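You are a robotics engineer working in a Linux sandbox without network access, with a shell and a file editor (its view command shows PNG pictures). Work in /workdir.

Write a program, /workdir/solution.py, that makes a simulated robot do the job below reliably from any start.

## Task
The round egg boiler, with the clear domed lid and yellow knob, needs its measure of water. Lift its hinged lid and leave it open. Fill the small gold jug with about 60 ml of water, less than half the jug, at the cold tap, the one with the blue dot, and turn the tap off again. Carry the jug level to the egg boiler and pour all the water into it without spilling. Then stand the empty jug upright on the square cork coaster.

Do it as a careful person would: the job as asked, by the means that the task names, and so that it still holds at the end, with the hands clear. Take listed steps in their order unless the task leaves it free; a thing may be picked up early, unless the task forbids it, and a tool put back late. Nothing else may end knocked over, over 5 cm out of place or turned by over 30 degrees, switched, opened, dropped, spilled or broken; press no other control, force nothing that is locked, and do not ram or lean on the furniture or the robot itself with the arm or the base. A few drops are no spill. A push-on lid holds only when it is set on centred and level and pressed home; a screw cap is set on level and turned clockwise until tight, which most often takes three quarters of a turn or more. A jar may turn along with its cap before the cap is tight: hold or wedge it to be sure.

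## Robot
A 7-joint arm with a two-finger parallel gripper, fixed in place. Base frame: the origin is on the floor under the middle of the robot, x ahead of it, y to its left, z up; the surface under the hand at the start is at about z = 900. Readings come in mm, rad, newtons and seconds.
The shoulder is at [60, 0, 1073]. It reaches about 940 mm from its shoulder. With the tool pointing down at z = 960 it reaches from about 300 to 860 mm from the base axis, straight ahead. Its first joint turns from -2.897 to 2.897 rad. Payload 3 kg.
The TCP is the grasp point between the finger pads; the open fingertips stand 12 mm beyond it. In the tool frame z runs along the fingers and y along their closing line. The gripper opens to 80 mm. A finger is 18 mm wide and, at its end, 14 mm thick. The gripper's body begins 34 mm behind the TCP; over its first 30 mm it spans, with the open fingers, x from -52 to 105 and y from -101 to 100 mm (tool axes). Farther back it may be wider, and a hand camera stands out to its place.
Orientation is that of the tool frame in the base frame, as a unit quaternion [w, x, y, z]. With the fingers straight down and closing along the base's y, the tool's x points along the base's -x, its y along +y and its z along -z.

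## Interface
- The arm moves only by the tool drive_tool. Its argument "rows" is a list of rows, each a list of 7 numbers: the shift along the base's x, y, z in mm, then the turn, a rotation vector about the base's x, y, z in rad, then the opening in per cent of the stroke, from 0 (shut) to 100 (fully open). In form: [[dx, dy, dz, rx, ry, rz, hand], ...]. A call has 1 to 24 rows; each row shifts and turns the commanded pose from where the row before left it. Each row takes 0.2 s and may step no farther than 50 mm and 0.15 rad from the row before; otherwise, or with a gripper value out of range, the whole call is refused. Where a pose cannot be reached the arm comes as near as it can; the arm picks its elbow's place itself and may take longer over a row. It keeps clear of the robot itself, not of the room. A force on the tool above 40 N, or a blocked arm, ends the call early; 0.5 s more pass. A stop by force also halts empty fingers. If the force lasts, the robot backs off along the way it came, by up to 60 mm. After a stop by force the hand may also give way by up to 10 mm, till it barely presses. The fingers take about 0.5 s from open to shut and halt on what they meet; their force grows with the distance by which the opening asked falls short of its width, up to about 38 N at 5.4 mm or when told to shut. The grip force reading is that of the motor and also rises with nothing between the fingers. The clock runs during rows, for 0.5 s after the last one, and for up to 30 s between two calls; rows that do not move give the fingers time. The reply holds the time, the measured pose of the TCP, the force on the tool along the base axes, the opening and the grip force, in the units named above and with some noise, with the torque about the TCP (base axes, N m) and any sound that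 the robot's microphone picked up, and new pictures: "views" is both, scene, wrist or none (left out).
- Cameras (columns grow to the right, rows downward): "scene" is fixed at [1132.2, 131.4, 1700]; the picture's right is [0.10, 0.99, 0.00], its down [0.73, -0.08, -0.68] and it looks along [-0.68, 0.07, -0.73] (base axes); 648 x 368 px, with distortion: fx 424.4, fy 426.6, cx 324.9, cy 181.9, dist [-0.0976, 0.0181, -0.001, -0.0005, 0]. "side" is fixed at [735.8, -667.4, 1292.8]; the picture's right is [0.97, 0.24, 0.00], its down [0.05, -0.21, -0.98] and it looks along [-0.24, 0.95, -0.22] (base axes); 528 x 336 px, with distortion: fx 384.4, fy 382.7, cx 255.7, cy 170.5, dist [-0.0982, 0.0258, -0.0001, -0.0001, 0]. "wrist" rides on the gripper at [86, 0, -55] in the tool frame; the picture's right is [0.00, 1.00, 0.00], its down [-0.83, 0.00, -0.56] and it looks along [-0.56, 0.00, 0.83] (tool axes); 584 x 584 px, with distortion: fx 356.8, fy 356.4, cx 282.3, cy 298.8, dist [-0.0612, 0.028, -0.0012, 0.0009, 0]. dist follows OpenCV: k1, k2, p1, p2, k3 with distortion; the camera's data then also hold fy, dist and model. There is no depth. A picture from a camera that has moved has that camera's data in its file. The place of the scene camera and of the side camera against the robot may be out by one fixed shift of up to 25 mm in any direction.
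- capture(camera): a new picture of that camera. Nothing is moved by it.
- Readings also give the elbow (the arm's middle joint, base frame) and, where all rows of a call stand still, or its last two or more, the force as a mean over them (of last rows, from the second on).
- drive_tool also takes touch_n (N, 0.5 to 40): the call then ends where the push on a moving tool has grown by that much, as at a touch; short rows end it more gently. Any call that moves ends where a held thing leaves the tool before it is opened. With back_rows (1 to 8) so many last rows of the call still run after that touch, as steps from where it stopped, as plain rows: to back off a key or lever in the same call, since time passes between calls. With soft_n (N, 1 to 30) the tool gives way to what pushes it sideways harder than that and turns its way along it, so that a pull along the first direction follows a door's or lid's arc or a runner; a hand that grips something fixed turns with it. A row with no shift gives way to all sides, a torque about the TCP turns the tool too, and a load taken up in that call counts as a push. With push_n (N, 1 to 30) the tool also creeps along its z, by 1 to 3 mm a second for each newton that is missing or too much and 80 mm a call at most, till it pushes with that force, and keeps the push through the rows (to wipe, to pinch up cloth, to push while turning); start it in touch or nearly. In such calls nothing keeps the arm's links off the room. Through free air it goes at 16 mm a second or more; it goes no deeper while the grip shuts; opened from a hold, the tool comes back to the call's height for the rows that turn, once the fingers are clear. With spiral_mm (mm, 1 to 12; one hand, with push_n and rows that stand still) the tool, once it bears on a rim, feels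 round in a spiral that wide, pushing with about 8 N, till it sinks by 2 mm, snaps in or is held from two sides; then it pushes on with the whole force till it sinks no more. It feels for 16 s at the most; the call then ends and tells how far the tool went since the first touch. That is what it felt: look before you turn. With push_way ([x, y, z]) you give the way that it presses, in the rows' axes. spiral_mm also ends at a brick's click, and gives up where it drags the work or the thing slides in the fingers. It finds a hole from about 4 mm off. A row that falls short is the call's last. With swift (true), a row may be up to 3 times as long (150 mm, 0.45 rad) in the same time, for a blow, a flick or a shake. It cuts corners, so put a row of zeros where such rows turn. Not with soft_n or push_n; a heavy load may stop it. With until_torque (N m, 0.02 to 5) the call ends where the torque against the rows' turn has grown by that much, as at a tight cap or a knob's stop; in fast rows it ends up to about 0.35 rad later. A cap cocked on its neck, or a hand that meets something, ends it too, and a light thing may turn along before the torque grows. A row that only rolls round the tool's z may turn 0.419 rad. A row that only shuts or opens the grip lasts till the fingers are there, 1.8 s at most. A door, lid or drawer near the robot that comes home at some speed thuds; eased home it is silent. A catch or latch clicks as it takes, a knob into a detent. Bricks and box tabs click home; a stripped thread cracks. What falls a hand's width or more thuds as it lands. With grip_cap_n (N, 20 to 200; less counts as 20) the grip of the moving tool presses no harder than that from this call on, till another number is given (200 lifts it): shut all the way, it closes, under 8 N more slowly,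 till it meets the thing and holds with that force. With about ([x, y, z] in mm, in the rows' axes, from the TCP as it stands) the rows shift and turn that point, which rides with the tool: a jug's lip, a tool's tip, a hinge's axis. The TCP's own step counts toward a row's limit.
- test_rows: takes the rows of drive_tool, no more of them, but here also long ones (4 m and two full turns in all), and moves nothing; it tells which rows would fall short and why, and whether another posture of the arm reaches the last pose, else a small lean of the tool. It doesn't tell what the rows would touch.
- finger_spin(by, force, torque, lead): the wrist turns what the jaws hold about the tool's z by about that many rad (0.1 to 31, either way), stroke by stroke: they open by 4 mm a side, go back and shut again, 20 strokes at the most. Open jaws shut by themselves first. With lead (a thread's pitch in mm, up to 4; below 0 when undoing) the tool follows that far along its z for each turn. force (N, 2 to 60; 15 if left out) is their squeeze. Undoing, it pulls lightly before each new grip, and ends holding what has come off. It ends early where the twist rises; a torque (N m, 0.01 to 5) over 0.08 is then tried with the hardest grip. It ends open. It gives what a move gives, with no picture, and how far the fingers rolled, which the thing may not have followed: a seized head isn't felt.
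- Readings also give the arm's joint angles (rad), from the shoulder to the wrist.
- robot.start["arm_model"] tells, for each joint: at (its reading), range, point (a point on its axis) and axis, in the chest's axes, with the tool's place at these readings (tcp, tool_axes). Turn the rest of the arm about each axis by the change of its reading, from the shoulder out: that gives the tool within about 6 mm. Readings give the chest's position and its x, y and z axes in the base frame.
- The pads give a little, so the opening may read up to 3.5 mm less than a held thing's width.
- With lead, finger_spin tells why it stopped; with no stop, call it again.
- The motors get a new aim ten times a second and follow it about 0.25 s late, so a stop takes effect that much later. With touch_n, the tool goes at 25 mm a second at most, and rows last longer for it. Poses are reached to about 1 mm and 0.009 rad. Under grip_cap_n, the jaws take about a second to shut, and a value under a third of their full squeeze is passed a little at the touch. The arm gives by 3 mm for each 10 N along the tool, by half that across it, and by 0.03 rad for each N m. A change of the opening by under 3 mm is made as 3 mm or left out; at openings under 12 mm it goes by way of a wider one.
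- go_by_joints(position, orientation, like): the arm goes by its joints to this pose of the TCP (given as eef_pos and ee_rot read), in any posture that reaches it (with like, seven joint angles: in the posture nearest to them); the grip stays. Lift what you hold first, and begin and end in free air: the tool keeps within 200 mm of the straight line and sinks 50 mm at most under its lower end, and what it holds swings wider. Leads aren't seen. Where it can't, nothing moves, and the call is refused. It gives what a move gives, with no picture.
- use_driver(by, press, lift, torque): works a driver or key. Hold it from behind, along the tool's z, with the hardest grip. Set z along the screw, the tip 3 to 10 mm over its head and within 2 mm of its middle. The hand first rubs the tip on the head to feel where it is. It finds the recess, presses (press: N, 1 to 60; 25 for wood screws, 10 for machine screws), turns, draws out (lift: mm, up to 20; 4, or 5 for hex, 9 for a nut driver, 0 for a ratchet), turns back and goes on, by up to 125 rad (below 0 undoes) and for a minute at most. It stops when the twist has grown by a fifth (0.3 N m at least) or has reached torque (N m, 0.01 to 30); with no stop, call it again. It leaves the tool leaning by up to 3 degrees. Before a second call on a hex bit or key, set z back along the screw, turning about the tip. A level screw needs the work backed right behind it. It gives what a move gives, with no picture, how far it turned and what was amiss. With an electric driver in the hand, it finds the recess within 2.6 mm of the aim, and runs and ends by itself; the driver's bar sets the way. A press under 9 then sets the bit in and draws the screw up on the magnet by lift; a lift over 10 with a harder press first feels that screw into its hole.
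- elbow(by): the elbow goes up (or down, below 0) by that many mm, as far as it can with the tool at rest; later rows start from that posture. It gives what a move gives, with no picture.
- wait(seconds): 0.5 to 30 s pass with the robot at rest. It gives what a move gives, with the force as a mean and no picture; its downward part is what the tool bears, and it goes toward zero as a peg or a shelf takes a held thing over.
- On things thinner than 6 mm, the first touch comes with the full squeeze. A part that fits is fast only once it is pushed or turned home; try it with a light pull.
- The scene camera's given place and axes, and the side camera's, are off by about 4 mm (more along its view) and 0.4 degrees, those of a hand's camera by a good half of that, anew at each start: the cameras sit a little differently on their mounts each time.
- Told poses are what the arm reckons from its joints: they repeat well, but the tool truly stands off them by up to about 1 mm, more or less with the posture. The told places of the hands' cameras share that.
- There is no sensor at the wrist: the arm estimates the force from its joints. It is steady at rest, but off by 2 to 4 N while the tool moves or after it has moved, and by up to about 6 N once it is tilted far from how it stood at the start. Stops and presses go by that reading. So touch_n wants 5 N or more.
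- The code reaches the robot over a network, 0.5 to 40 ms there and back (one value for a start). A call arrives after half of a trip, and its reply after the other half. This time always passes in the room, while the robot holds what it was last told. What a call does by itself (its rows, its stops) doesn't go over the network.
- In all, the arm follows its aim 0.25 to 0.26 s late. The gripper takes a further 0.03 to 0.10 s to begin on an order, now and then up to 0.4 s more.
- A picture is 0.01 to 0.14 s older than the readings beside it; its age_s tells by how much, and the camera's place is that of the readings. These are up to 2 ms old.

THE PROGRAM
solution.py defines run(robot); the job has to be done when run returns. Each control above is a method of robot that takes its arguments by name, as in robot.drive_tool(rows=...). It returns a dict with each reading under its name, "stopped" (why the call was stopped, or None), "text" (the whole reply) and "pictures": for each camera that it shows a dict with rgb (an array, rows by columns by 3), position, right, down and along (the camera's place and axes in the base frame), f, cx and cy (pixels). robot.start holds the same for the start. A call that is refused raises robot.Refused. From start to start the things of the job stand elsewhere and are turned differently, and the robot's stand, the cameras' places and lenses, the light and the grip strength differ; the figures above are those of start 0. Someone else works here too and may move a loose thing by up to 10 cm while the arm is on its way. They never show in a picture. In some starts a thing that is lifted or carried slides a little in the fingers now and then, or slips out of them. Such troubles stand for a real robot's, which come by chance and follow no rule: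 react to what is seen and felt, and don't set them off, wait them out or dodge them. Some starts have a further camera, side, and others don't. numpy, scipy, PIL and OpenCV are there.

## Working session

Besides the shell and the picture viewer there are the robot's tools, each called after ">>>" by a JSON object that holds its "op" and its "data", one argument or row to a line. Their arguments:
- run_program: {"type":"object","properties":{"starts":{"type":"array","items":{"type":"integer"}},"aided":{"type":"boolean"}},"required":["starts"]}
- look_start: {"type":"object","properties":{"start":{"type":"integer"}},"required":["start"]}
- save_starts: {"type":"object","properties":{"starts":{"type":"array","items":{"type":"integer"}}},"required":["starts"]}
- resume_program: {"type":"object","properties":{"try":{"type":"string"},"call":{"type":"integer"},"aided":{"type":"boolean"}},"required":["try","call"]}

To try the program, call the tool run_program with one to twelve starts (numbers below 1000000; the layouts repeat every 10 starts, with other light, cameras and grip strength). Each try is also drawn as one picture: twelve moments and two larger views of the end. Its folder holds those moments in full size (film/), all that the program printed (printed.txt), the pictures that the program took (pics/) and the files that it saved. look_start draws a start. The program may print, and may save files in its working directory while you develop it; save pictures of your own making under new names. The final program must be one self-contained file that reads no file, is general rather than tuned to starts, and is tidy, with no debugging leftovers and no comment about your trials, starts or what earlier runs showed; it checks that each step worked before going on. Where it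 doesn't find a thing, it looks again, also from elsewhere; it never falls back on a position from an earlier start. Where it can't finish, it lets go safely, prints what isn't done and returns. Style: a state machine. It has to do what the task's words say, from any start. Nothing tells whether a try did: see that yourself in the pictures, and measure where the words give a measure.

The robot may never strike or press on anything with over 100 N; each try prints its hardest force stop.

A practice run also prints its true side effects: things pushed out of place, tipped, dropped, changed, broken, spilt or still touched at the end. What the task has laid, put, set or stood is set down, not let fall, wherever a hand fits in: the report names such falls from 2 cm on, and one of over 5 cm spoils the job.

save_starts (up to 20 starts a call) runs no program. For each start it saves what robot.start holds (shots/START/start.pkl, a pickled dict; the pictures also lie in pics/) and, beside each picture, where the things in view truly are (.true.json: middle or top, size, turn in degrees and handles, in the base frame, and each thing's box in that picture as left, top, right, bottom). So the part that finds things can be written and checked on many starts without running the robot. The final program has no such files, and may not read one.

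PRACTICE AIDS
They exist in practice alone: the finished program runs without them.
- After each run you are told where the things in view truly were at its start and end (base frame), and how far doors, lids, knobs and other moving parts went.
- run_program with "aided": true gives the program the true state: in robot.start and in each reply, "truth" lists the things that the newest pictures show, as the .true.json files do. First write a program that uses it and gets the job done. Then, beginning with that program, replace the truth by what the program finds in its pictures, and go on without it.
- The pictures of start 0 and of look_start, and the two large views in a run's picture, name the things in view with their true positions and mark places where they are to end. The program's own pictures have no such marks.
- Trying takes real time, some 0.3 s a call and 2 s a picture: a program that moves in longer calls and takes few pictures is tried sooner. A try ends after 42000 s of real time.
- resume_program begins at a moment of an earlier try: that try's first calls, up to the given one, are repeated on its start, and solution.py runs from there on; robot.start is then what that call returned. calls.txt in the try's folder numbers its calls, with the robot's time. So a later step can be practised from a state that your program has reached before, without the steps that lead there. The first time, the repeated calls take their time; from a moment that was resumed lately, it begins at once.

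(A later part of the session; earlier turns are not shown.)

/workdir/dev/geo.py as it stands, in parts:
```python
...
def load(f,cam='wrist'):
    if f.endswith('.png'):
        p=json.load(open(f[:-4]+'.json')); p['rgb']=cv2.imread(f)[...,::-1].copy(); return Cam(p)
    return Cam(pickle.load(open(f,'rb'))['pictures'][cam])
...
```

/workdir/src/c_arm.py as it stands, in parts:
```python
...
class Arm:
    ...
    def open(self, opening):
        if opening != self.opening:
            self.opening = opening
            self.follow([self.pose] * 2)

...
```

```bash
cd /workdir; cat src/d_eyes.py; cat src/z_dbg.py
```

```text
# ---------------------------------------------------------------------------- seeing

def ring(radius, height, x=0.0):
    angle = np.linspace(0, 2 * np.pi, 20, endpoint=False)
    return np.c_[x + radius * np.cos(angle), radius * np.sin(angle), np.full(len(angle), height)]


def box(xs, ys, zs):
    return np.array(list(product(xs, ys, zs)), float)


def ramp(values, low, high):
    return np.clip((values - low) / (high - low), 0, 1)


class Shape:
    """Convex pieces, each the hull of its points."""

    def __init__(self, *pieces):
        self.points = np.vstack(pieces)
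        self.cuts = np.cumsum([len(piece) for piece in pieces])[:-1]

    @classmethod
    def chain(cls, *sections):
        """Each series of sections is joined up, one section to the next."""
        return cls(*[np.vstack(pair) for series in sections for pair in zip(series, series[1:])])


BEAD = 5.8 * np.array([way / np.linalg.norm(way) for way in box(*[(-1, 0, 1)] * 3) if way.any()])
JUG = Shape.chain([ring(radius, height) for height, radius in JUG_PROFILE],
                  [BEAD + (x, 0, z) for x, z in JUG_HANDLE], [ring(26, 78), ring(4, SPOUT[2], SPOUT[0] - 3)])
JUG_MOUTH = Shape(ring(24, SPOUT[2]))
BOILER = Shape(np.vstack([ring(80, 5), ring(BOILER_RADIUS, 14), ring(BOILER_RADIUS, BOILER_RIM)]),
               box((-95, -70), (-36, 36), (11, 46)))
BOILER_MOUTH = Shape(ring(77, BOILER_RIM))
SWITCH = Shape(box((-103, -96), (-9, 9), (22, 38)))
DOME = Shape(np.vstack([ring(86, 72), ring(81, 100), ring(61, 125), ring(30, 140)]))
LID_KNOB = Shape.chain([ring(6, 141, KNOB[0]), ring(6, 150, KNOB[0]), ring(12.5, 153, KNOB[0]),
                        ring(11.5, 164, KNOB[0])])
COASTER = Shape(box(*[(-COASTER_SIDE / 2, COASTER_SIDE / 2)] * 2, (1, COASTER_HEIGHT)))
FINGER = Shape.chain([box((-10, 10), (-1, 16), [13]), box((-11, 11), (-1, 18), [-12]),
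                      box((-14, 14), (6, 45), [-34])])
PALM = Shape(box((-52, 33), (-100, 100), [-33]))

SOLID, VAGUE, OTHER = 1, 2, 3     # parts of a mask: in the thing's colour, perhaps so, not so

# A thing as seen: its pose, how well the picture agrees (0 to 1), how much of it is in view.
Sighting = namedtuple("Sighting", "pose match share")


class View:
    """One wrist picture: where points fall in it, and how much of each sought colour it shows."""

    def __init__(self, picture):
        self.pose = shift(*picture["position"])
        axes = np.transpose([picture[axis] for axis in ("right", "down", "along")])
        self.pose[:3, :3] = Rotation.from_matrix(axes).as_matrix()
        self.lens = np.array([[picture["f"], 0, picture["cx"]], [0, picture["fy"], picture["cy"]], [0, 0, 1.0]])
        self.distortion = np.array(picture["dist"], float)
        rgb = cv2.GaussianBlur(picture["rgb"].astype(np.float32), (0, 0), 0.7)
        hue, colourful, value = cv2.split(cv2.cvtColor(self._balanced(rgb), cv2.COLOR_RGB2HSV))
        self.grey = rgb.mean(2)
        self.light = value / np.median(value)
        self.pale = self.light * (1 - colourful)
        self.free = np.ones(hue.shape, bool)                      # not covered by the hand or its load
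        red = np.abs(wrap(hue))
        self.colours = {
            "gold": ramp(colourful, 0.15, 0.31) * ramp(hue, 30.5, 33.5) * ramp(hue, 47, 43),
            "cork": (ramp(colourful, 0.22, 0.36) * ramp(hue, 20, 24) * ramp(hue, 34.5, 32)
                     * ramp(self.light, 0.3, 0.45)),
            "cream": (ramp(colourful, 0.07, 0.16) * ramp(colourful, 0.5, 0.4)
                      * ramp(hue, 41, 46) * ramp(hue, 74, 64) * ramp(self.light, 0.35, 0.5)),
            "orange": ramp(colourful, 0.35, 0.55) * ramp(red, 26, 22),
            "blue": ramp(colourful, 0.14, 0.26) * ramp(np.abs(hue - 228), 22, 14) * ramp(self.light, 0.45, 0.6),
            "red": ramp(colourful, 0.14, 0.26) * ramp(red, 16, 10) * ramp(self.light, 0.45, 0.6)}

    @staticmethod
    def _balanced(rgb):
        """The picture without its colour cast: the commonest nearly grey tint is made grey."""
        sample = rgb[::4, ::4].reshape(-1, 3)
        sample = np.maximum(sample[(sample.min(1) > 50) & (sample.max(1) < 245)], 1)
        tints, cast = np.log(sample / sample[:, 1:2]), np.zeros(3)
        for width in (0.12, 0.08, 0.05, 0.05):
            weights = np.exp(-((tints - cast) ** 2).sum(1) / (2 * width ** 2))
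            cast = weights @ tints / max(weights.sum(), 1e-9)
        return rgb * np.exp(-cast).astype(np.float32)

    def pixels(self, points):
        x, y, depth = seen_from(self.pose, points)
        x, y = x / np.maximum(depth, 3), y / np.maximum(depth, 3)
        k1, k2, p1, p2, k3 = self.distortion
        square = np.minimum(x * x + y * y, 2.5)
        gain = 1 + square * (k1 + square * (k2 + square * k3)) + 2 * (p1 * y + p2 * x)
        flat = np.stack([x * gain + p2 * square, y * gain + p1 * square], -1)
        return np.clip(flat * np.diag(self.lens)[:2] + self.lens[:2, 2], -4000, 4000)

    def draw(self, *layers):
        """Mask of layers (shape, pose, value), each drawn over those before."""
        mask = np.zeros(self.free.shape, np.uint8)
        for shape, pose, value in layers:
            corners = np.int32(np.round(16 * self.pixels(place(pose, shape.points))))
            for piece in np.split(corners, shape.cuts):
                cv2.fillConvexPoly(mask, cv2.convexHull(piece), value, shift=4)
        return mask

    def cover(self, *parts):
        """Disregard what lies behind the parts (shape, pose)."""
        mask = self.draw(*[(shape, pose, OTHER) for shape, pose in parts])
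        self.free &= cv2.dilate(mask, np.ones((5, 5), np.uint8)) == 0

    def share_in_view(self, points):
        columns, rows = np.int32(self.pixels(points)).T + 1
        free = np.pad(self.free, 1)
        return free[np.clip(rows, 0, free.shape[0] - 1), np.clip(columns, 0, free.shape[1] - 1)].mean()

    def patches(self, colour, height):
        """Patches of a colour, largest first, as (point, area in mm²) if they lie at that height."""
        mask = np.uint8((self.colours[colour] > 0.5) & self.free)
        _, _, stats, centres = cv2.connectedComponentsWithStats(mask)
        found = []
        for i in 1 + np.argsort(-stats[1:, cv2.CC_STAT_AREA])[:40]:
            flat = cv2.undistortPoints(centres[i].reshape(1, 1, 2), self.lens, self.distortion).ravel()
            ray = self.pose[:3, :3] @ np.r_[flat, 1]
            depth = (TOP + height - self.pose[2, 3]) / min(ray[2], -1e-3)
            point = self.pose[:3, 3] + depth * ray
            if 250 < np.linalg.norm(point[:2] - SHOULDER) < 1100:
                area = stats[i, cv2.CC_STAT_AREA] * (depth / self.lens[0, 0]) ** 2 / np.linalg.norm(ray)
                found.append((point, area))
        return found

    def score(self, colour, mask, strictness=1.0):
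        """Pixels of the colour on a thing's mask, less those that lack it on its solid part."""
        left, top, width, height = cv2.boundingRect(mask)
        part = np.s_[top:top + height, left:left + width]
        mask, found = mask[part] * self.free[part], self.colours[colour][part]
        solid = found[mask == SOLID]
        return float(solid.sum() + found[mask == VAGUE].sum() - strictness * (1 - solid).sum())

    def match(self, colour, mask):
        """The colour's share on the thing's solid part, less its share in a band round the thing."""
        near, far = (cv2.dilate(mask, np.ones((size, size), np.uint8)) > 0 for size in (5, 15))
        inside, outside = (cv2.mean(self.colours[colour], np.uint8(part & self.free))[0]
                           for part in (mask == SOLID, far & ~near))
        return inside - outside


def climb(score, start, steps):
    """The figures near start that score best."""
    for scale in (1.0, 0.3):
        simplex = np.vstack([start, start + scale * np.diag(steps)])
        options = {"initial_simplex": simplex, "xatol": 0.4, "fatol": np.inf, "maxfev": 120}
        start = minimize(lambda figures: -score(figures), start, method="Nelder-Mead", options=options).x
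    return start


class Eyes:
    """Finds the things by fitting their outlines to the colours in wrist pictures."""

    # Its colour and shape, the height and the areas of its patches, and the first guesses at a patch.
    Look = namedtuple("Look", "colour shape height areas offsets yaws")
    LOOKS = {"jug": Look("gold", JUG, 45, (1500, 11000), (-14, 0, 14), range(0, 360, 20)),
             "boiler": Look("cream", BOILER, 45, (500, 20000), range(-80, 81, 20), range(0, 360, 40)),
             "coaster": Look("cork", COASTER, 5, (1200, 11000), (-14, 0, 14), range(0, 90, 15))}
    SURE, GOOD, POOR = 0.77, 0.6, 0.42                            # grades of a match

    def __init__(self, arm, world):
        self.arm, self.world = arm, world
        self.mount = np.linalg.inv(arm.pose) @ View(arm.reply["pictures"]["wrist"]).pose

    def view(self):
        view = View(self.arm.picture())
        hand, gap = self._hand(view), shift(y=self.arm.width / 2)
        view.cover((PALM, hand), (FINGER, hand @ gap), (FINGER, hand @ turn("z", 180) @ gap))
        return view

    def _hand(self, view):
        return view.pose @ np.linalg.inv(self.mount)

    # ---- things on the worktop

    def search(self, view, name, earlier=()):
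        """All sightings of the thing in the view; of the taps' two dots, one may be in an earlier view."""
        if name == "taps":
            return self._taps([view, *earlier])
        look, sightings = self.LOOKS[name], []
        points = [point for point, area in view.patches(look.colour, look.height)
                  if look.areas[0] < area < look.areas[1]]
        for point in points[:4]:
            if all(np.linalg.norm(point[:2] - seen.pose[:2, 3]) > 110 for seen in sightings):
                guesses = [standing(point[0] + x, point[1] + y, yaw)
                           for x, y, yaw in product(look.offsets, look.offsets, look.yaws)]
                seen = self._refine(view, name, self._rough(view, name, guesses))
                if seen.match > self.GOOD and seen.share > 0.7:
                    sightings.append(seen)
        return sightings

    def note(self, name, sightings):
        """Take the best of the sightings that lie on the worktop as the thing's pose, if any."""
        if name != "taps" and self.world.taps is not None:
            sightings = [seen for seen in sightings if self.world.on_worktop(seen.pose[:3, 3])]
        if sightings:
            setattr(self.world, name, max(sightings, key=lambda seen: seen.match).pose)
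        return bool(sightings)

    def locate(self, view, name):
        """Measure a thing in a view that is aimed at it; False if it does not show."""
        world = self.world
        if name != "jug" and world.jug is not None:
            view.cover((JUG, world.jug))
        sightings = self.search(view, name)
        if not sightings and name != "taps":
            seen = self._refine(view, name, getattr(world, name))
            sightings = [seen] if seen.match > self.GOOD and seen.share > 0.35 else []
        if not self.note(name, sightings):
            return False
        if name == "boiler":
            world.lid = self._lid_angle(view)
            world.boiler = self._refine(view, name, world.boiler).pose
        if name == "jug" and world.coaster is not None and apart(world.jug, world.coaster) < 55:
            raised = standing(*world.jug[:2, 3], yaw_of(world.jug), TOP + COASTER_HEIGHT)
            world.jug = self._refine(view, name, raised).pose
        return True

    def unmoved(self, view, name):
        """Whether the thing is where it is thought to be, as far as the view tells."""
        known = getattr(self.world, name)
        if view.share_in_view(place(known, self.LOOKS[name].shape.points)) < 0.25:
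            return True
        seen = self._refine(view, name, known)
        return (seen.match > self.POOR and apart(seen.pose, known) < 13
                and abs(wrap(yaw_of(seen.pose) - yaw_of(known))) < 22)

    @staticmethod
    def _taps(views):
        dots = [[point for view in views for point, area in view.patches(colour, DOT_HEIGHT) if 10 < area < 220]
                for colour in ("blue", "red")]
        sightings = []
        for blue, red in product(*dots):
            miss = abs(np.linalg.norm(red - blue) - np.hypot(*HOT_TAP))
            yaw = heading(red - blue) - heading(np.array(HOT_TAP))
            if miss < 12 and abs(wrap(yaw - bearing(blue))) < 70:
                sightings.append(Sighting(standing(*blue[:2], yaw), 1 - miss / 60, 1.0))
        return sightings

    def _lid_angle(self, view):
        """The angle that best explains the knob and the part of the rim that the lid leaves bare."""
        return max(range(96), key=lambda lid: view.score("cream", self._boiler(view, self.world.boiler, lid))
                   - abs(lid - self.world.lid))

    def _rough(self, view, name, guesses):
        """The best of the guesses, fitted leniently and tried at all turns."""
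        def score(pose):
            return self._score(view, name, pose, 0.25)

        pose = self._fit(score, max(guesses, key=score))
        turns = [turned_about(pivot, "z", np.arange(0, 360, 8)) for pivot in ((0, 0, 0), KNOB)]
        return self._fit(score, max(pose @ np.concatenate(turns), key=score))

    def _refine(self, view, name, pose):
        return self._sighting(view, name, self._fit(lambda pose: self._score(view, name, pose), pose))

    @staticmethod
    def _fit(score, pose):
        level = pose[2, 3]
        return standing(*climb(lambda figures: score(standing(*figures, level)),
                               np.r_[pose[:2, 3], yaw_of(pose)], (6, 6, 8)), level)

    def _sighting(self, view, name, pose):
        look = self.LOOKS[name]
        return Sighting(pose, view.match(look.colour, self._outline(view, name, pose)),
                        view.share_in_view(place(pose, look.shape.points)))

    def _score(self, view, name, pose, strictness=1.0):
        score = view.score(self.LOOKS[name].colour, self._outline(view, name, pose), strictness)
        if name == "boiler":
            score += view.score("orange", view.draw((SWITCH, pose, SOLID)), 0.25)
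        return score

    def _outline(self, view, name, pose):
        if name == "boiler":
            return self._boiler(view, pose, self.world.lid)
        if name == "jug":
            return view.draw((JUG, pose, SOLID), (JUG_MOUTH, pose, VAGUE))
        return view.draw((COASTER, pose, SOLID))

    @staticmethod
    def _boiler(view, pose, lid):
        hinged = pose @ turned_about(HINGE, "y", lid)
        lid_layers = [(DOME, hinged, OTHER), (LID_KNOB, hinged, SOLID)]
        x, _, z = seen_from(hinged, view.pose[:3, 3]) - KNOB
        knob_in_front = z - 0.25 * x > -15
        return view.draw((BOILER, pose, SOLID), (BOILER_MOUTH, pose, OTHER), (SWITCH, pose, OTHER),
                         *lid_layers[::1 if knob_in_front else -1])

    # ---- the jug in the hand, and water

    def held_jug(self, view, expected):
        """The jug's pose in the tool's frame; it may have turned and shifted between the pads."""
        hand = self._hand(view)

        def held(figures):
            return shift(*figures[1:]) @ turn("y", figures[0]) @ expected

        def score(figures):
            return self._score(view, "jug", hand @ held(figures)) - 40 * (figures[1:] ** 2).sum()

        start = max((np.array([pitch, 0.0, 0.0, 0.0]) for pitch in range(-24, 25, 3)), key=score)
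        found = held(climb(score, start, (3, 3, 3, 3)))
        if self._sighting(view, "jug", hand @ found).match < self.POOR:
            raise Trouble("the jug does not sit properly in the hand")
        return found

    def water_in_jug(self, view):
        """Seen from above, water shows light through the neck and a bare bottom dark."""
        neck = view.draw((Shape(ring(19, 68)), self.world.jug, SOLID))
        depths = [neck & view.draw((Shape(ring(radius, height)), self.world.jug, SOLID))
                  for height, radius in ((4, 20), (12, 26), (20, 29))]
        sight = next((depth for depth in depths if depth.sum() > 0.12 * neck.sum()), neck)
        return np.median(view.light[sight > 0]) > 0.38

    def water_amount(self, view):
        """The ml in the standing jug, by where light water meets the dark far wall; None if it does not."""
        jug, step = self.world.jug, 0.25
        heights = np.arange(JUG_BOTTOM, 40, step)
        radii = np.interp(heights, *np.transpose(JUG_PROFILE)) - JUG_WALL
        away = heading(jug[:3, 3] - view.pose[:3, 3]) + np.arange(-20, 21, 2)
        wall = view.pixels(place(standing(*jug[:2, 3], away, jug[2, 3]), np.c_[radii, 0 * radii, heights]))
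        shade = np.median(cv2.remap(view.pale, np.float32(wall), None, cv2.INTER_LINEAR), 0)
        below, above = shade[:-12], shade[12:]
        edge = np.argmax(below - above)
        steep = apart(jug, view.pose) < 0.65 * (view.pose[2, 3] - jug[2, 3] - heights[-1])
        if not steep or np.median(shade[:edge + 1]) < 0.25 or below[edge] < 1.6 * above[edge]:
            return None
        return float(np.pi * (radii[:edge + 6] ** 2).sum() * step / 1000)

    def stream(self, view):
        """Whether water runs: it shows as light dashes under the outlet, before the basin's wall."""
        line = view.pixels(place(self.world.taps, [(OUTLET[0], 0, z) for z in range(30, -100, -1)]))
        along = (line[-1] - line[0]) / np.linalg.norm(line[-1] - line[0])
        across = np.arange(-30, 31)[:, None] * [-along[1], along[0]]
        strip = cv2.blur(cv2.remap(view.grey, np.float32(line[:, None] + across), None, cv2.INTER_LINEAR), (1, 3))
        wall = cv2.morphologyEx(strip, cv2.MORPH_OPEN, np.ones((1, 13), np.uint8))
        return (strip > 1.12 * wall + 1)[:, 14:47].any(1).mean() > 0.3




# ======================= development hooks =======================
import pickle, time, traceback, inspect
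np.set_printoptions(precision=1, suppress=True, linewidth=200)
class DBG:
    last = None; n = 0; T = {}; fresh = set(); loads = []
def _truth():
    T, w = DBG.T, {}
    if 'gilt cream jug' in T:
        j = T['gilt cream jug']; w['jug'] = standing(*j['centre'][:2], j['yaw'] + 180, j['foot_top_z'][0]) @ shift(17.5)
    if 'egg boiler lid' in T:
        l = T['egg boiler lid']; w['boiler'] = standing(*l['pivot'][:2], heading(np.array(l['axis'])) - 90) @ shift(-90)
    if 'cork coaster' in T:
        c = T['cork coaster']; w['coaster'] = standing(*c['centre'][:2], c['yaw'])
    if 'cold tap' in T:
        t = T['cold tap']; w['taps'] = standing(*t['pivot'][:2], 45 * round((heading(np.subtract(t['pivot'], t['handles'][0])) - t['now']) / 45))
    return w
class Spy:
    def __init__(s, robot): s._r = robot; s.start = robot.start; s.Refused = robot.Refused
    def __getattr__(s, name):
        f = getattr(s._r, name)
        def call(**k):
            try: r = f(**k)
            except s.Refused as e: print('  ! refused', name, str(e)[:90]); raise
            if name == 'capture':
                for t in r.get('truth', []): DBG.T[t['name']] = t
                st = [x.function for x in inspect.stack()[3:7]]
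                tag = next((x for x in st if x in ('survey', 'find', 'confirm', 'stream', 'jug_has_water', 'take_jug', 'move_jug')), 'x')
                j = DBG.job; d = dict(r, tag=tag, world=dict(vars(j.world)), grip=j.grip and j.grip.pose, sits=j.sits, width=j.arm.width, t=j.arm.time)
                pickle.dump(d, open(f'{DBG.n:03d}_{tag}.pkl', 'wb')); DBG.n += 1
            elif name in ('drive_tool', 'go_by_joints'):
                if (r['stopped'] and 'as much as was asked' not in r['stopped']) or 'out of reach' in r['text']: print('  !', r['t'], name, (r['stopped'] or '')[:90], [l[:80] for l in r['text'].split('\n') if 'reach' in l], r['force'])
            return r
        return call
def _wrap(cls, name, before=None, after=None):
    f = getattr(cls, name)
    def g(self, *a, **k):
        if before: before(self, *a, **k)
        r = f(self, *a, **k)
        if after: after(self, r, *a, **k)
        return r
    g.__name__ = name; setattr(cls, name, g)
for _n in ('survey', 'open_lid', 'open_tap', 'shift_jug', 'fill_jug', 'gauge', 'shut_tap', 'pour', 'stand_jug', 'check', 'recover', 'give_up'):
    _wrap(Job, _n, lambda s, n=_n: print(f'[{s.arm.time:.0f} {n}]', end=' '))
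def _found(s, r, view, name):
    tr = _truth().get(name)
    if not r: print(f'(no {name})', end=' ')
    elif tr is not None:
        p = getattr(s.world, name); sym = 90 if name == 'coaster' else 360; d = apart(p, tr); a = (yaw_of(p) - yaw_of(tr) + sym / 2) % sym - sym / 2
        if d > 6 or abs(a) > 4: print(f'({name} off {d:.0f}mm {a:.0f}deg)', end=' ')
    if r and name == 'boiler': print(f"lid {s.world.lid}/{DBG.T.get('egg boiler lid', {}).get('now', '')}", end=' ')
_wrap(Eyes, 'locate', None, _found)
_wrap(Arm, 'weigh', None, lambda s, r: DBG.loads.append(r))
_wrap(Job, 'catch_water', lambda s, *a: DBG.loads.clear(), lambda s, r, *a: (print('water %.0f flow %.1f n %d' % (s.water, s.flow, len(DBG.loads)), end=' '), np.save('loads%d.npy' % DBG.n, DBG.loads)))
_wrap(Job, 'stream', None, lambda s, r: print('stream', bool(r), 'lever %.1f/%s' % (s.world.lever, DBG.T.get('cold tap', {}).get('now', '')), end=' '))
_wrap(Job, 'jug_has_water', None, lambda s, r: print('wet', bool(r), end=' '))
_wrap(Eyes, 'water_amount', None, lambda s, r, v: print('seen', r and round(r), end=' '))
def _g0(s, *a, **k): DBG.g = s.grip
def _g1(s, r, *a, **k):
    if s.grip is not DBG.g: print('slid %.0f/%s' % (np.degrees(np.linalg.norm(twist(DBG.g.pose, s.grip.pose))), DBG.T.get('gilt cream jug', {}).get('tilt', '')), end=' ')
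_wrap(Job, 'move_jug', _g0, _g1)
def _rank(s, r, routes, joints=None, near=None, jug=True):
    who = [x.function for x in inspect.stack()[2:5]]
    if r and (who[0] == 'best' and who[1] != 'look' or (who[0] == 'carry_routes' and joints is not None)):
        g = s._tool_gaps(r[:1], r[0].poses[None], jug)[0]; q = r[0].joints[None]; fg = []
        for p in r[0].poses: q, _, pts = s.model.reach(q, p[None], 3); fg.append(s._forearm_gaps(pts, jug)[0])
        if min(g[:-1].min() if len(g) == 13 else g.min(), min(fg)) < 12: print(f'(gap {g.min():.0f}@{g.argmin()}/{len(g)} arm {min(fg):.0f})', end=' ')
_wrap(Planner, 'rank', None, _rank)
def run(robot):
    DBG.job = Job(Spy(robot)); DBG.job.run()
```

```bash
cd /workdir; sed -n 68,90p runs/029_start69/calls.txt | cut -c1-260; cat runs/029_start69/printed.txt | cut -c1-220 | head -70
```

```text
68 97.7 s go_by_joints
69 99.8 s go_by_joints
70 99.8 s capture
71 102.7 s drive_tool
72 104.5 s go_by_joints
73 105.8 s go_by_joints
74 107.9 s drive_tool
75 110.5 s drive_tool
76 112.8 s drive_tool
77 114.8 s drive_tool
78 116.1 s drive_tool
79 117.5 s drive_tool
80 118.7 s go_by_joints
81 120.8 s drive_tool
82 123.2 s drive_tool
83 124.5 s drive_tool
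84 125.6 s drive_tool
85 127.0 s drive_tool
86 128.3 s drive_tool
87 130.0 s go_by_joints
88 131.4 s go_by_joints
89 131.5 s capture
90 134.1 s go_by_joints
[0 survey] (taps off 6mm 0deg) [16 open_lid] lid 0/-0.0 [36 open_lid] lid 36/36.9 [61 open_lid] lid 90/91.2 [66 open_tap] [70 shift_jug] [94 open_tap] open_tap: the arm did not get there (out of reach)
[116 recover] [118 open_tap] stream True lever 10.8/6.9 [131 fill_jug] water 60 flow 3.0 n 18 [193 gauge] seen 69 [196 shut_tap] stream False lever 5.0/0.4 [216 pour] lid 90/91.2 [277 check] wet False lid 90/91.3 Done: a
```

```bash
cd /workdir; cp solution.py dev/solution_dev_029.py; cat > solution.py <<'E'
def run(robot):
    s = robot.start
    print({k: s[k] for k in ('t','eef_pos','ee_rot','force','torque','grip_width','joint angles')})
    print(s.get('text','')[:900])
E
ls runs/029_start69 | head -50; grep -n "" runs/029_start69/calls.txt | head -3
```

```text
000_survey.pkl
001_survey.pkl
002_survey.pkl
003_find.pkl
004_find.pkl
005_confirm.pkl
006_confirm.pkl
007_confirm.pkl
008_confirm.pkl
009_find.pkl
010_find.pkl
011_find.pkl
012_find.pkl
013_confirm.pkl
014_confirm.pkl
015_confirm.pkl
016_confirm.pkl
017_take_jug.pkl
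018_move_jug.pkl
019_move_jug.pkl
020_move_jug.pkl
021_find.pkl
022_stream.pkl
023_find.pkl
024_confirm.pkl
025_confirm.pkl
026_confirm.pkl
027_confirm.pkl
028_take_jug.pkl
029_move_jug.pkl
030_move_jug.pkl
031_move_jug.pkl
032_move_jug.pkl
033_move_jug.pkl
034_move_jug.pkl
035_move_jug.pkl
036_find.pkl
037_stream.pkl
038_find.pkl
039_find.pkl
040_find.pkl
041_confirm.pkl
042_confirm.pkl
043_confirm.pkl
044_confirm.pkl
045_take_jug.pkl
046_move_jug.pkl
047_move_jug.pkl
048_confirm.pkl
049_move_jug.pkl
1:1 1.0 s drive_tool
2:2 2.7 s go_by_joints
3:3 2.7 s capture
```

>>> {"op": "resume_program", "data": {
  "try": "runs/029_start69",
  "call": 78,
  "aided": true
}}

```text
start 69: the program ran to its end; ended at 116 s after 0 calls; force stops 0; side effects: none; picture: runs/030_start69/film.png
truly, at the start (base frame, mm): egg boiler lid middle [527.0, -568.0, 1014.0], turned to -0.0 degrees (shut 0.0, open 95.0); gilt cream jug middle [371.0, -813.0, 943.0], turned -179.0 degrees; egg boiler middle [523.0, -566.0, 935.0], turned -105.0 degrees; cork coaster middle [333.0, -596.0, 902.0], turned 143.0 degrees; egg boiler switch middle [436.0, -531.0, 932.0], turned to 0.0 degrees (shut 0.0, open 18.0); cold tap middle [755.0, -350.0, 1035.0], turned to 0.0 degrees (shut 0.0, open 90.0); hot tap middle [761.0, -160.0, 1035.0], turned to 0.0 degrees (shut 0.0, open 90.0)
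truly, at the end (base frame, mm): egg boiler lid middle [658.0, -597.0, 1061.0], turned to 91.2 degrees (shut 0.0, open 95.0); gilt cream jug middle [341.0, -735.0, 943.0], turned 143.0 degrees; egg boiler middle [524.0, -562.0, 935.0], turned -105.0 degrees; cork coaster middle [333.0, -596.0, 902.0], turned 143.0 degrees; cold tap middle [755.0, -351.0, 1035.0], turned to 3.2 degrees (shut 0.0, open 90.0); hot tap middle [761.0, -160.0, 1035.0], turned to 0.0 degrees (shut 0.0, open 90.0); tied bunch of daffodils middle [968.0, -423.0, 1087.0], turned 0.0 degrees; white flower jug middle [982.0, -446.0, 999.0], turned -122.0 degrees; egg boiler switch middle [436.0, -527.0, 932.0], turned to 0.0 degrees (shut 0.0, open 18.0); sink plug middle [770.0, -60.0, 918.0], turned 0.0 degrees; yellow relief vase middle [1015.0, -220.0, 1038.0], turned 35.0 degrees; egg boiler plug middle [761.0, -667.0, 920.0], turned -2.0 degrees; egg boiler cord middle [695.0, -692.0, 909.0]; third net curtain middle [1088.0, -276.0, 1159.0], turned to -0.0 degrees (shut -4.0, open 80.0)
truly, parts that move: egg boiler lid turns from 0 (shut) to 95 (open) degrees: -0 at the start, -0 to 91.2 on the way, 91.2 at the end; egg boiler switch turns from 0 (shut) to 18 (open) degrees: 0 at the start, 0 to 0 on the way, 0 at the end; cold tap turns from 0 (shut) to 90 (open) degrees: 0 at the start, 0 to 3.2 on the way, 3.2 at the end; hot tap turns from 0 (shut) to 90 (open) degrees: 0 at the start, 0 to 0 on the way, 0 at the end; third net curtain turns from -4 (shut) to 80 (open) degrees: -0 at the start, -0 to -0 on the way, -0 at the end; soap drawer slides from 0 (shut) to 180 (open) mm: 0 at the start, 0 to 0 on the way, 0 at the end
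{'t': 116.1, 'eef_pos': [674.9, -351.3, 1132.5], 'ee_rot': [0.085, -0.073, 0.994, 0.005], 'force': [-0.6, 0.1, -0.9], 'torque': [0.03, 0.07, -0.1], 'grip_width': 40.3, 'joint angles': [-0.602, 0.408, 0.072, 1.389, 0.082, 1.215, -0.709]}
t: 116.1
eef_pos: [674.9, -351.3, 1132.5]
ee_rot: [0.085, -0.073, 0.994, 0.005]
force: [-0.6, 0.1, -0.9]
torque: [0.03, 0.07, -0.1]
grip_width: 40.3
grip_force: 0.0
joint angles: [-0.602, 0.408, 0.072, 1.389, 0.082, 1.215, -0.709]
elbow: [228.9, -108.9, 1330.0]
joints allow a turn about the tool's z of: [2.793, -2.967]
chest position: [0.0, -0.0, 1073.0]
chest axes: [[1.0, 0.0, -0.0001], [0.0, 1.0, 0.0], [0.0001, 0.0, 1.0]]
```

>>> {"op": "resume_program", "data": {
  "try": "runs/029_start69",
  "call": 74,
  "aided": false
}}

```text
start 69: the program ran to its end; ended at 108 s after 0 calls; force stops 0; side effects: none; picture: runs/031_start69/film.png
truly, at the start (base frame, mm): egg boiler lid middle [527.0, -568.0, 1014.0], turned to -0.0 degrees (shut 0.0, open 95.0); gilt cream jug middle [371.0, -813.0, 943.0], turned -179.0 degrees; egg boiler middle [523.0, -566.0, 935.0], turned -105.0 degrees; cork coaster middle [333.0, -596.0, 902.0], turned 143.0 degrees; egg boiler switch middle [436.0, -531.0, 932.0], turned to 0.0 degrees (shut 0.0, open 18.0); cold tap middle [755.0, -350.0, 1035.0], turned to 0.0 degrees (shut 0.0, open 90.0); hot tap middle [761.0, -160.0, 1035.0], turned to 0.0 degrees (shut 0.0, open 90.0)
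truly, at the end (base frame, mm): egg boiler lid middle [658.0, -597.0, 1061.0], turned to 91.2 degrees (shut 0.0, open 95.0); gilt cream jug middle [341.0, -735.0, 943.0], turned 143.0 degrees; egg boiler middle [524.0, -562.0, 935.0], turned -105.0 degrees; cork coaster middle [333.0, -596.0, 902.0], turned 143.0 degrees; cold tap middle [755.0, -350.0, 1035.0], turned to 0.0 degrees (shut 0.0, open 90.0); hot tap middle [761.0, -160.0, 1035.0], turned to 0.0 degrees (shut 0.0, open 90.0); tied bunch of daffodils middle [968.0, -423.0, 1087.0], turned 0.0 degrees; white flower jug middle [982.0, -446.0, 999.0], turned -122.0 degrees; sink plug middle [770.0, -60.0, 918.0], turned 0.0 degrees; egg boiler switch middle [436.0, -527.0, 932.0], turned to 0.0 degrees (shut 0.0, open 18.0); yellow relief vase middle [1015.0, -220.0, 1038.0], turned 35.0 degrees; egg boiler plug middle [761.0, -667.0, 920.0], turned -2.0 degrees; egg boiler cord middle [695.0, -692.0, 909.0]; third net curtain middle [1088.0, -276.0, 1159.0], turned to -0.0 degrees (shut -4.0, open 80.0)
truly, parts that move: egg boiler lid turns from 0 (shut) to 95 (open) degrees: -0 at the start, -0 to 91.2 on the way, 91.2 at the end; egg boiler switch turns from 0 (shut) to 18 (open) degrees: 0 at the start, 0 to 0 on the way, 0 at the end; cold tap turns from 0 (shut) to 90 (open) degrees: 0 at the start, 0 to 0 on the way, 0 at the end; hot tap turns from 0 (shut) to 90 (open) degrees: 0 at the start, 0 to 0 on the way, 0 at the end; third net curtain turns from -4 (shut) to 80 (open) degrees: -0 at the start, -0 to -0 on the way, -0 at the end; soap drawer slides from 0 (shut) to 180 (open) mm: 0 at the start, 0 to 0 on the way, 0 at the end
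{'t': 107.9, 'eef_pos': [688.5, -344.5, 1049.4], 'ee_rot': [0.087, -0.002, 0.996, 0.002], 'force': [-0.4, 0.2, 0.0], 'torque': [-0.06, 0.04, 0.01], 'grip_width': 39.9, 'joint angles': [-0.567, 0.461, 0.056, 1.525, 0.077, 1.007, -0.559]}
t: 107.9
eef_pos: [688.5, -344.5, 1049.4]
ee_rot: [0.087, -0.002, 0.996, 0.002]
force: [-0.4, 0.2, 0.0]
torque: [-0.06, 0.04, 0.01]
grip_width: 39.9
grip_force: 0.0
joint angles: [-0.567, 0.461, 0.056, 1.525, 0.077, 1.007, -0.559]
elbow: [242.9, -110.9, 1319.0]
joints allow a turn about the tool's z of: [2.793, -3.491]
chest position: [-0.2, 0.1, 1073.0]
chest axes: [[1.0, 0.0, 0.0001], [0.0, 1.0, 0.0], [-0.0001, 0.0, 1.0]]
```

>>> {"op": "resume_program", "data": {
  "try": "runs/029_start69",
  "call": 76,
  "aided": false
}}

```text
start 69: the program ran to its end; ended at 113 s after 0 calls; force stops 0; side effects: tap cold is still touched; picture: runs/032_start69/film.png
truly, at the start (base frame, mm): egg boiler lid middle [527.0, -568.0, 1014.0], turned to -0.0 degrees (shut 0.0, open 95.0); gilt cream jug middle [371.0, -813.0, 943.0], turned -179.0 degrees; egg boiler middle [523.0, -566.0, 935.0], turned -105.0 degrees; cork coaster middle [333.0, -596.0, 902.0], turned 143.0 degrees; egg boiler switch middle [436.0, -531.0, 932.0], turned to 0.0 degrees (shut 0.0, open 18.0); cold tap middle [755.0, -350.0, 1035.0], turned to 0.0 degrees (shut 0.0, open 90.0); hot tap middle [761.0, -160.0, 1035.0], turned to 0.0 degrees (shut 0.0, open 90.0)
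truly, at the end (base frame, mm): egg boiler lid middle [658.0, -597.0, 1061.0], turned to 91.2 degrees (shut 0.0, open 95.0); gilt cream jug middle [341.0, -735.0, 943.0], turned 143.0 degrees; egg boiler middle [524.0, -562.0, 935.0], turned -105.0 degrees; cork coaster middle [333.0, -596.0, 902.0], turned 143.0 degrees; cold tap middle [755.0, -350.0, 1035.0], turned to 1.9 degrees (shut 0.0, open 90.0); hot tap middle [761.0, -160.0, 1035.0], turned to 0.0 degrees (shut 0.0, open 90.0); white flower jug middle [982.0, -446.0, 999.0], turned -122.0 degrees; tied bunch of daffodils middle [968.0, -423.0, 1087.0], turned 0.0 degrees; egg boiler switch middle [436.0, -527.0, 932.0], turned to 0.0 degrees (shut 0.0, open 18.0); sink plug middle [770.0, -60.0, 918.0], turned 0.0 degrees; egg boiler plug middle [761.0, -667.0, 920.0], turned -2.0 degrees; yellow relief vase middle [1015.0, -220.0, 1038.0], turned 35.0 degrees; egg boiler cord middle [695.0, -692.0, 909.0]; third net curtain middle [1088.0, -276.0, 1159.0], turned to -0.0 degrees (shut -4.0, open 80.0)
truly, parts that move: egg boiler lid turns from 0 (shut) to 95 (open) degrees: -0 at the start, -0 to 91.2 on the way, 91.2 at the end; egg boiler switch turns from 0 (shut) to 18 (open) degrees: 0 at the start, 0 to 0 on the way, 0 at the end; cold tap turns from 0 (shut) to 90 (open) degrees: 0 at the start, 0 to 1.9 on the way, 1.9 at the end; hot tap turns from 0 (shut) to 90 (open) degrees: 0 at the start, 0 to 0 on the way, 0 at the end; third net curtain turns from -4 (shut) to 80 (open) degrees: -0 at the start, -0 to -0 on the way, -0 at the end
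{'t': 112.8, 'eef_pos': [687.3, -352.7, 1049.3], 'ee_rot': [0.084, -0.065, 0.994, 0.003], 'force': [-4.8, -4.0, 0.2], 'torque': [-0.15, 0.01, -0.43], 'grip_width': 13.2, 'joint angles': [-0.592, 0.48, 0.073, 1.492, 0.075, 1.037, -0.693]}
t: 112.8
eef_pos: [687.3, -352.7, 1049.3]
ee_rot: [0.084, -0.065, 0.994, 0.003]
force: [-4.8, -4.0, 0.2]
torque: [-0.15, 0.01, -0.43]
grip_width: 13.2
grip_force: 22.3
joint angles: [-0.592, 0.48, 0.073, 1.492, 0.075, 1.037, -0.693]
elbow: [244.9, -116.9, 1315.0]
joints allow a turn about the tool's z of: [2.967, -3.316]
chest position: [-0.2, -0.0, 1073.0]
chest axes: [[1.0, 0.0, 0.0001], [0.0, 1.0, 0.0001], [-0.0001, -0.0001, 1.0]]
```

>>> {"op": "resume_program", "data": {
  "try": "runs/029_start69",
  "call": 77,
  "aided": false
}}

```text
start 69: the program ran to its end; ended at 115 s after 0 calls; force stops 0; side effects: none; picture: runs/033_start69/film.png
truly, at the start (base frame, mm): egg boiler lid middle [527.0, -568.0, 1014.0], turned to -0.0 degrees (shut 0.0, open 95.0); gilt cream jug middle [371.0, -813.0, 943.0], turned -179.0 degrees; egg boiler middle [523.0, -566.0, 935.0], turned -105.0 degrees; cork coaster middle [333.0, -596.0, 902.0], turned 143.0 degrees; egg boiler switch middle [436.0, -531.0, 932.0], turned to 0.0 degrees (shut 0.0, open 18.0); cold tap middle [755.0, -350.0, 1035.0], turned to 0.0 degrees (shut 0.0, open 90.0); hot tap middle [761.0, -160.0, 1035.0], turned to 0.0 degrees (shut 0.0, open 90.0)
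truly, at the end (base frame, mm): egg boiler lid middle [658.0, -597.0, 1061.0], turned to 91.2 degrees (shut 0.0, open 95.0); gilt cream jug middle [341.0, -735.0, 943.0], turned 143.0 degrees; egg boiler middle [524.0, -562.0, 935.0], turned -105.0 degrees; cork coaster middle [333.0, -596.0, 902.0], turned 143.0 degrees; cold tap middle [755.0, -351.0, 1035.0], turned to 3.2 degrees (shut 0.0, open 90.0); hot tap middle [761.0, -160.0, 1035.0], turned to 0.0 degrees (shut 0.0, open 90.0); white flower jug middle [982.0, -446.0, 999.0], turned -122.0 degrees; tied bunch of daffodils middle [968.0, -423.0, 1087.0], turned 0.0 degrees; egg boiler switch middle [436.0, -527.0, 932.0], turned to 0.0 degrees (shut 0.0, open 18.0); sink plug middle [770.0, -60.0, 918.0], turned 0.0 degrees; egg boiler plug middle [761.0, -667.0, 920.0], turned -2.0 degrees; yellow relief vase middle [1015.0, -220.0, 1038.0], turned 35.0 degrees; egg boiler cord middle [695.0, -692.0, 909.0]; third net curtain middle [1088.0, -276.0, 1159.0], turned to -0.0 degrees (shut -4.0, open 80.0)
truly, parts that move: egg boiler lid turns from 0 (shut) to 95 (open) degrees: -0 at the start, -0 to 91.2 on the way, 91.2 at the end; egg boiler switch turns from 0 (shut) to 18 (open) degrees: 0 at the start, 0 to 0 on the way, 0 at the end; cold tap turns from 0 (shut) to 90 (open) degrees: 0 at the start, 0 to 3.2 on the way, 3.2 at the end; hot tap turns from 0 (shut) to 90 (open) degrees: 0 at the start, 0 to 0 on the way, 0 at the end; third net curtain turns from -4 (shut) to 80 (open) degrees: -0 at the start, -0 to -0 on the way, -0 at the end
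{'t': 114.8, 'eef_pos': [687.2, -353.6, 1049.4], 'ee_rot': [0.084, -0.06, 0.995, 0.0], 'force': [-1.1, -0.2, -2.1], 'torque': [0.0, 0.08, -0.09], 'grip_width': 40.3, 'joint angles': [-0.59, 0.478, 0.07, 1.496, 0.072, 1.03, -0.684]}
t: 114.8
eef_pos: [687.2, -353.6, 1049.4]
ee_rot: [0.084, -0.06, 0.995, 0.0]
force: [-1.1, -0.2, -2.1]
mean force: [-0.82, -0.41, -1.38]
torque: [0.0, 0.08, -0.09]
grip_width: 40.3
grip_force: 0.0
joint angles: [-0.59, 0.478, 0.07, 1.496, 0.072, 1.03, -0.684]
elbow: [245.1, -117.1, 1316.1]
joints allow a turn about the tool's z of: [2.967, -3.316]
chest position: [-0.1, 0.1, 1073.0]
chest axes: [[1.0, 0.0, 0.0], [0.0, 1.0, 0.0], [0.0, 0.0, 1.0]]
```

>>> {"op": "resume_program", "data": {
  "try": "runs/029_start69",
  "call": 75,
  "aided": false
}}

```text
start 69: the program ran to its end; ended at 110 s after 0 calls; force stops 0; side effects: tap cold is still touched; picture: runs/034_start69/film.png
truly, at the start (base frame, mm): egg boiler lid middle [527.0, -568.0, 1014.0], turned to -0.0 degrees (shut 0.0, open 95.0); gilt cream jug middle [371.0, -813.0, 943.0], turned -179.0 degrees; egg boiler middle [523.0, -566.0, 935.0], turned -105.0 degrees; cork coaster middle [333.0, -596.0, 902.0], turned 143.0 degrees; egg boiler switch middle [436.0, -531.0, 932.0], turned to 0.0 degrees (shut 0.0, open 18.0); cold tap middle [755.0, -350.0, 1035.0], turned to 0.0 degrees (shut 0.0, open 90.0); hot tap middle [761.0, -160.0, 1035.0], turned to 0.0 degrees (shut 0.0, open 90.0)
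truly, at the end (base frame, mm): egg boiler lid middle [658.0, -597.0, 1061.0], turned to 91.2 degrees (shut 0.0, open 95.0); gilt cream jug middle [341.0, -735.0, 943.0], turned 143.0 degrees; egg boiler middle [524.0, -562.0, 935.0], turned -105.0 degrees; cork coaster middle [333.0, -596.0, 902.0], turned 143.0 degrees; cold tap middle [755.0, -350.0, 1035.0], turned to -0.0 degrees (shut 0.0, open 90.0); hot tap middle [761.0, -160.0, 1035.0], turned to 0.0 degrees (shut 0.0, open 90.0); white flower jug middle [982.0, -446.0, 999.0], turned -122.0 degrees; tied bunch of daffodils middle [968.0, -423.0, 1087.0], turned 0.0 degrees; egg boiler switch middle [436.0, -527.0, 932.0], turned to 0.0 degrees (shut 0.0, open 18.0); sink plug middle [770.0, -60.0, 918.0], turned 0.0 degrees; egg boiler plug middle [761.0, -667.0, 920.0], turned -2.0 degrees; yellow relief vase middle [1015.0, -220.0, 1038.0], turned 35.0 degrees; egg boiler cord middle [695.0, -692.0, 909.0]; third net curtain middle [1088.0, -276.0, 1159.0], turned to -0.0 degrees (shut -4.0, open 80.0)
truly, parts that move: egg boiler lid turns from 0 (shut) to 95 (open) degrees: -0 at the start, -0 to 91.2 on the way, 91.2 at the end; egg boiler switch turns from 0 (shut) to 18 (open) degrees: 0 at the start, 0 to 0 on the way, 0 at the end; cold tap turns from 0 (shut) to 90 (open) degrees: 0 at the start, 0 to 0 on the way, -0 at the end; hot tap turns from 0 (shut) to 90 (open) degrees: 0 at the start, 0 to 0 on the way, 0 at the end; third net curtain turns from -4 (shut) to 80 (open) degrees: -0 at the start, -0 to -0 on the way, -0 at the end
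{'t': 110.5, 'eef_pos': [687.9, -350.1, 1049.3], 'ee_rot': [0.089, 0.002, 0.996, -0.001], 'force': [5.1, -12.3, -0.7], 'torque': [-0.03, 0.1, 0.01], 'grip_width': 11.6, 'joint angles': [-0.569, 0.463, 0.052, 1.524, 0.075, 1.0, -0.557]}
t: 110.5
eef_pos: [687.9, -350.1, 1049.3]
ee_rot: [0.089, 0.002, 0.996, -0.001]
force: [5.1, -12.3, -0.7]
mean force: [2.55, -7.2, -0.71]
torque: [-0.03, 0.1, 0.01]
grip_width: 11.6
grip_force: 21.6
joint angles: [-0.569, 0.463, 0.052, 1.524, 0.075, 1.0, -0.557]
elbow: [243.1, -112.1, 1319.1]
joints allow a turn about the tool's z of: [2.793, -3.491]
chest position: [0.1, -0.3, 1073.0]
chest axes: [[1.0, 0.0, -0.0002], [0.0, 1.0, 0.0004], [0.0002, -0.0004, 1.0]]
```

```bash
cd /workdir; cat > dev/q.py <<'E'
import pickle, numpy as np
np.set_printoptions(precision=3, suppress=True)
d=pickle.load(open('runs/029_start69/022_stream.pkl','rb'))
print(d['world']['taps'])
for t in d.get('truth',[]):
    if 'tap' in t['name']: print(t)
E
python3 dev/q.py
```

```text
[[   1.      -0.001    0.     763.654]
 [   0.001    1.       0.    -344.216]
 [   0.       0.       1.     900.   ]
 [   0.       0.       0.       1.   ]]
{'name': 'cold tap', 'centre': [755.0, -351.0, 1035.0], 'handles': [[704.0, -357.0, 1047.0]], 'moves': 'turns', 'axis': [0.0, 0.0, 1.0], 'pivot': [766.0, -350.0, 903.0], 'now': 6.9, 'shut_open': [0.0, 90.0]}
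{'name': 'hot tap', 'centre': [761.0, -160.0, 1035.0], 'handles': [[710.0, -160.0, 1047.0]], 'moves': 'turns', 'axis': [0.0, 0.0, -1.0], 'pivot': [772.0, -160.0, 903.0], 'now': 0.0, 'shut_open': [0.0, 90.0]}
```

```bash
cd /workdir; for d in runs/02[5-9]_start*; do echo -n "$(basename $d): "; grep -oE "stream (True|False) lever [-0-9./]+|water [0-9]+ flow [0-9.]+ n [0-9]+|seen [0-9A-Za-z]+" $d/printed.txt | sed 's/stream //; s/lever //' | tr '\n' ';'; echo; done
```

```text
025_start38: 
026_start38: 
027_start40: True 9.5/9.8;water 60 flow 5.7 n 9;False -1.5/-0.0;
027_start41: True 9.5/8.7;water 60 flow 4.6 n 11;False 0.6/-0.0;
027_start42: False 9.5/4.1;True 12.0/7.6;water 60 flow 5.0 n 10;False 2.0/-0.0;
027_start43: True 9.5/9.0;water 63 flow 4.4 n 13;False -0.1/-0.0;
027_start44: True 9.5/9.7;water 60 flow 5.8 n 9;False -0.3/-0.0;
027_start45: True 9.5/9.2;water 60 flow 5.1 n 10;False -0.3/-0.0;
027_start46: True 9.5/9.5;water 60 flow 8.0 n 6;False -0.5/-0.0;
027_start47: True 9.5/9.5;water 60 flow 5.8 n 9;False -1.0/-0.0;
027_start48: True 9.5/9.3;water 60 flow 6.0 n 8;False 0.1/-0.0;
027_start49: True 9.5/9.2;water 60 flow 8.0 n 6;False -0.4/-0.0;
028_start50: True 9.5/9.5;water 60 flow 5.9 n 9;False -0.6/-0.0;
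028_start51: True 9.5/9.9;water 60 flow 5.6 n 9;False -0.6/-0.0;
028_start52: True 9.5/5.3;water 60 flow 1.8 n 31;False 0.3/-0.0;
028_start53: True 9.5/9.8;water 60 flow 8.5 n 5;False -0.9/-0.0;
028_start54: True 9.5/8.5;water 60 flow 5.1 n 10;False 1.2/-0.0;
028_start55: True 9.5/9.7;water 60 flow 8.9 n 5;False -0.1/-0.0;
028_start56: True 9.5/10.6;water 59 flow 7.6 n 6;False -2.5/-0.0;
028_start57: True 9.5/9.0;water 60 flow 5.5 n 9;False -0.6/-0.0;
028_start58: True 9.5/9.3;water 60 flow 5.4 n 9;False -0.2/-0.0;
028_start59: True 9.5/7.7;water 60 flow 5.1 n 10;False 3.0/0.1;
028_start64: True 9.5/9.5;water 60 flow 6.7 n 7;False -0.6/-0.0;
028_start66: True 9.5/10.3;water 60 flow 7.5 n 6;False -2.3/-0.0;
029_start62: True 8.3/6.1;water 60 flow 2.7 n 20;seen 54;False -0.2/-0.0;
029_start69: True 10.8/6.9;water 60 flow 3.0 n 18;seen 69;False 5.0/0.4;
029_start70: True 8.3/7.1;water 60 flow 3.7 n 14;seen 56;False 1.6/-0.0;
029_start71: True 8.3/7.7;water 60 flow 4.3 n 12;seen 56;False 0.9/-0.0;
029_start72: True 8.3/5.3;water 61 flow 2.1 n 27;seen 50;False -0.4/-0.0;
029_start73: True 8.3/8.5;seen None;water 60 flow 5.5 n 9;seen 56;False -0.5/-0.0;
029_start74: True 8.3/8.8;water 60 flow 5.3 n 10;seen 52;False -2.2/-0.0;seen None;
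029_start75: True 8.3/7.9;seen None;seen None;water 60 flow 3.7 n 14;seen 65;False 0.7/-0.0;
029_start76: True 8.3/9.0;water 60 flow 5.3 n 9;seen 56;False -2.0/-0.0;
029_start77: True 8.3/7.2;water 60 flow 4.0 n 13;seen 53;False 2.5/-0.0;
029_start78: True 8.3/9.3;water 60 flow 4.9 n 10;seen 64;False -2.1/-0.0;
029_start79: True 8.3/7.5;water 60 flow 4.0 n 14;seen 66;False 1.4/-0.0;
```

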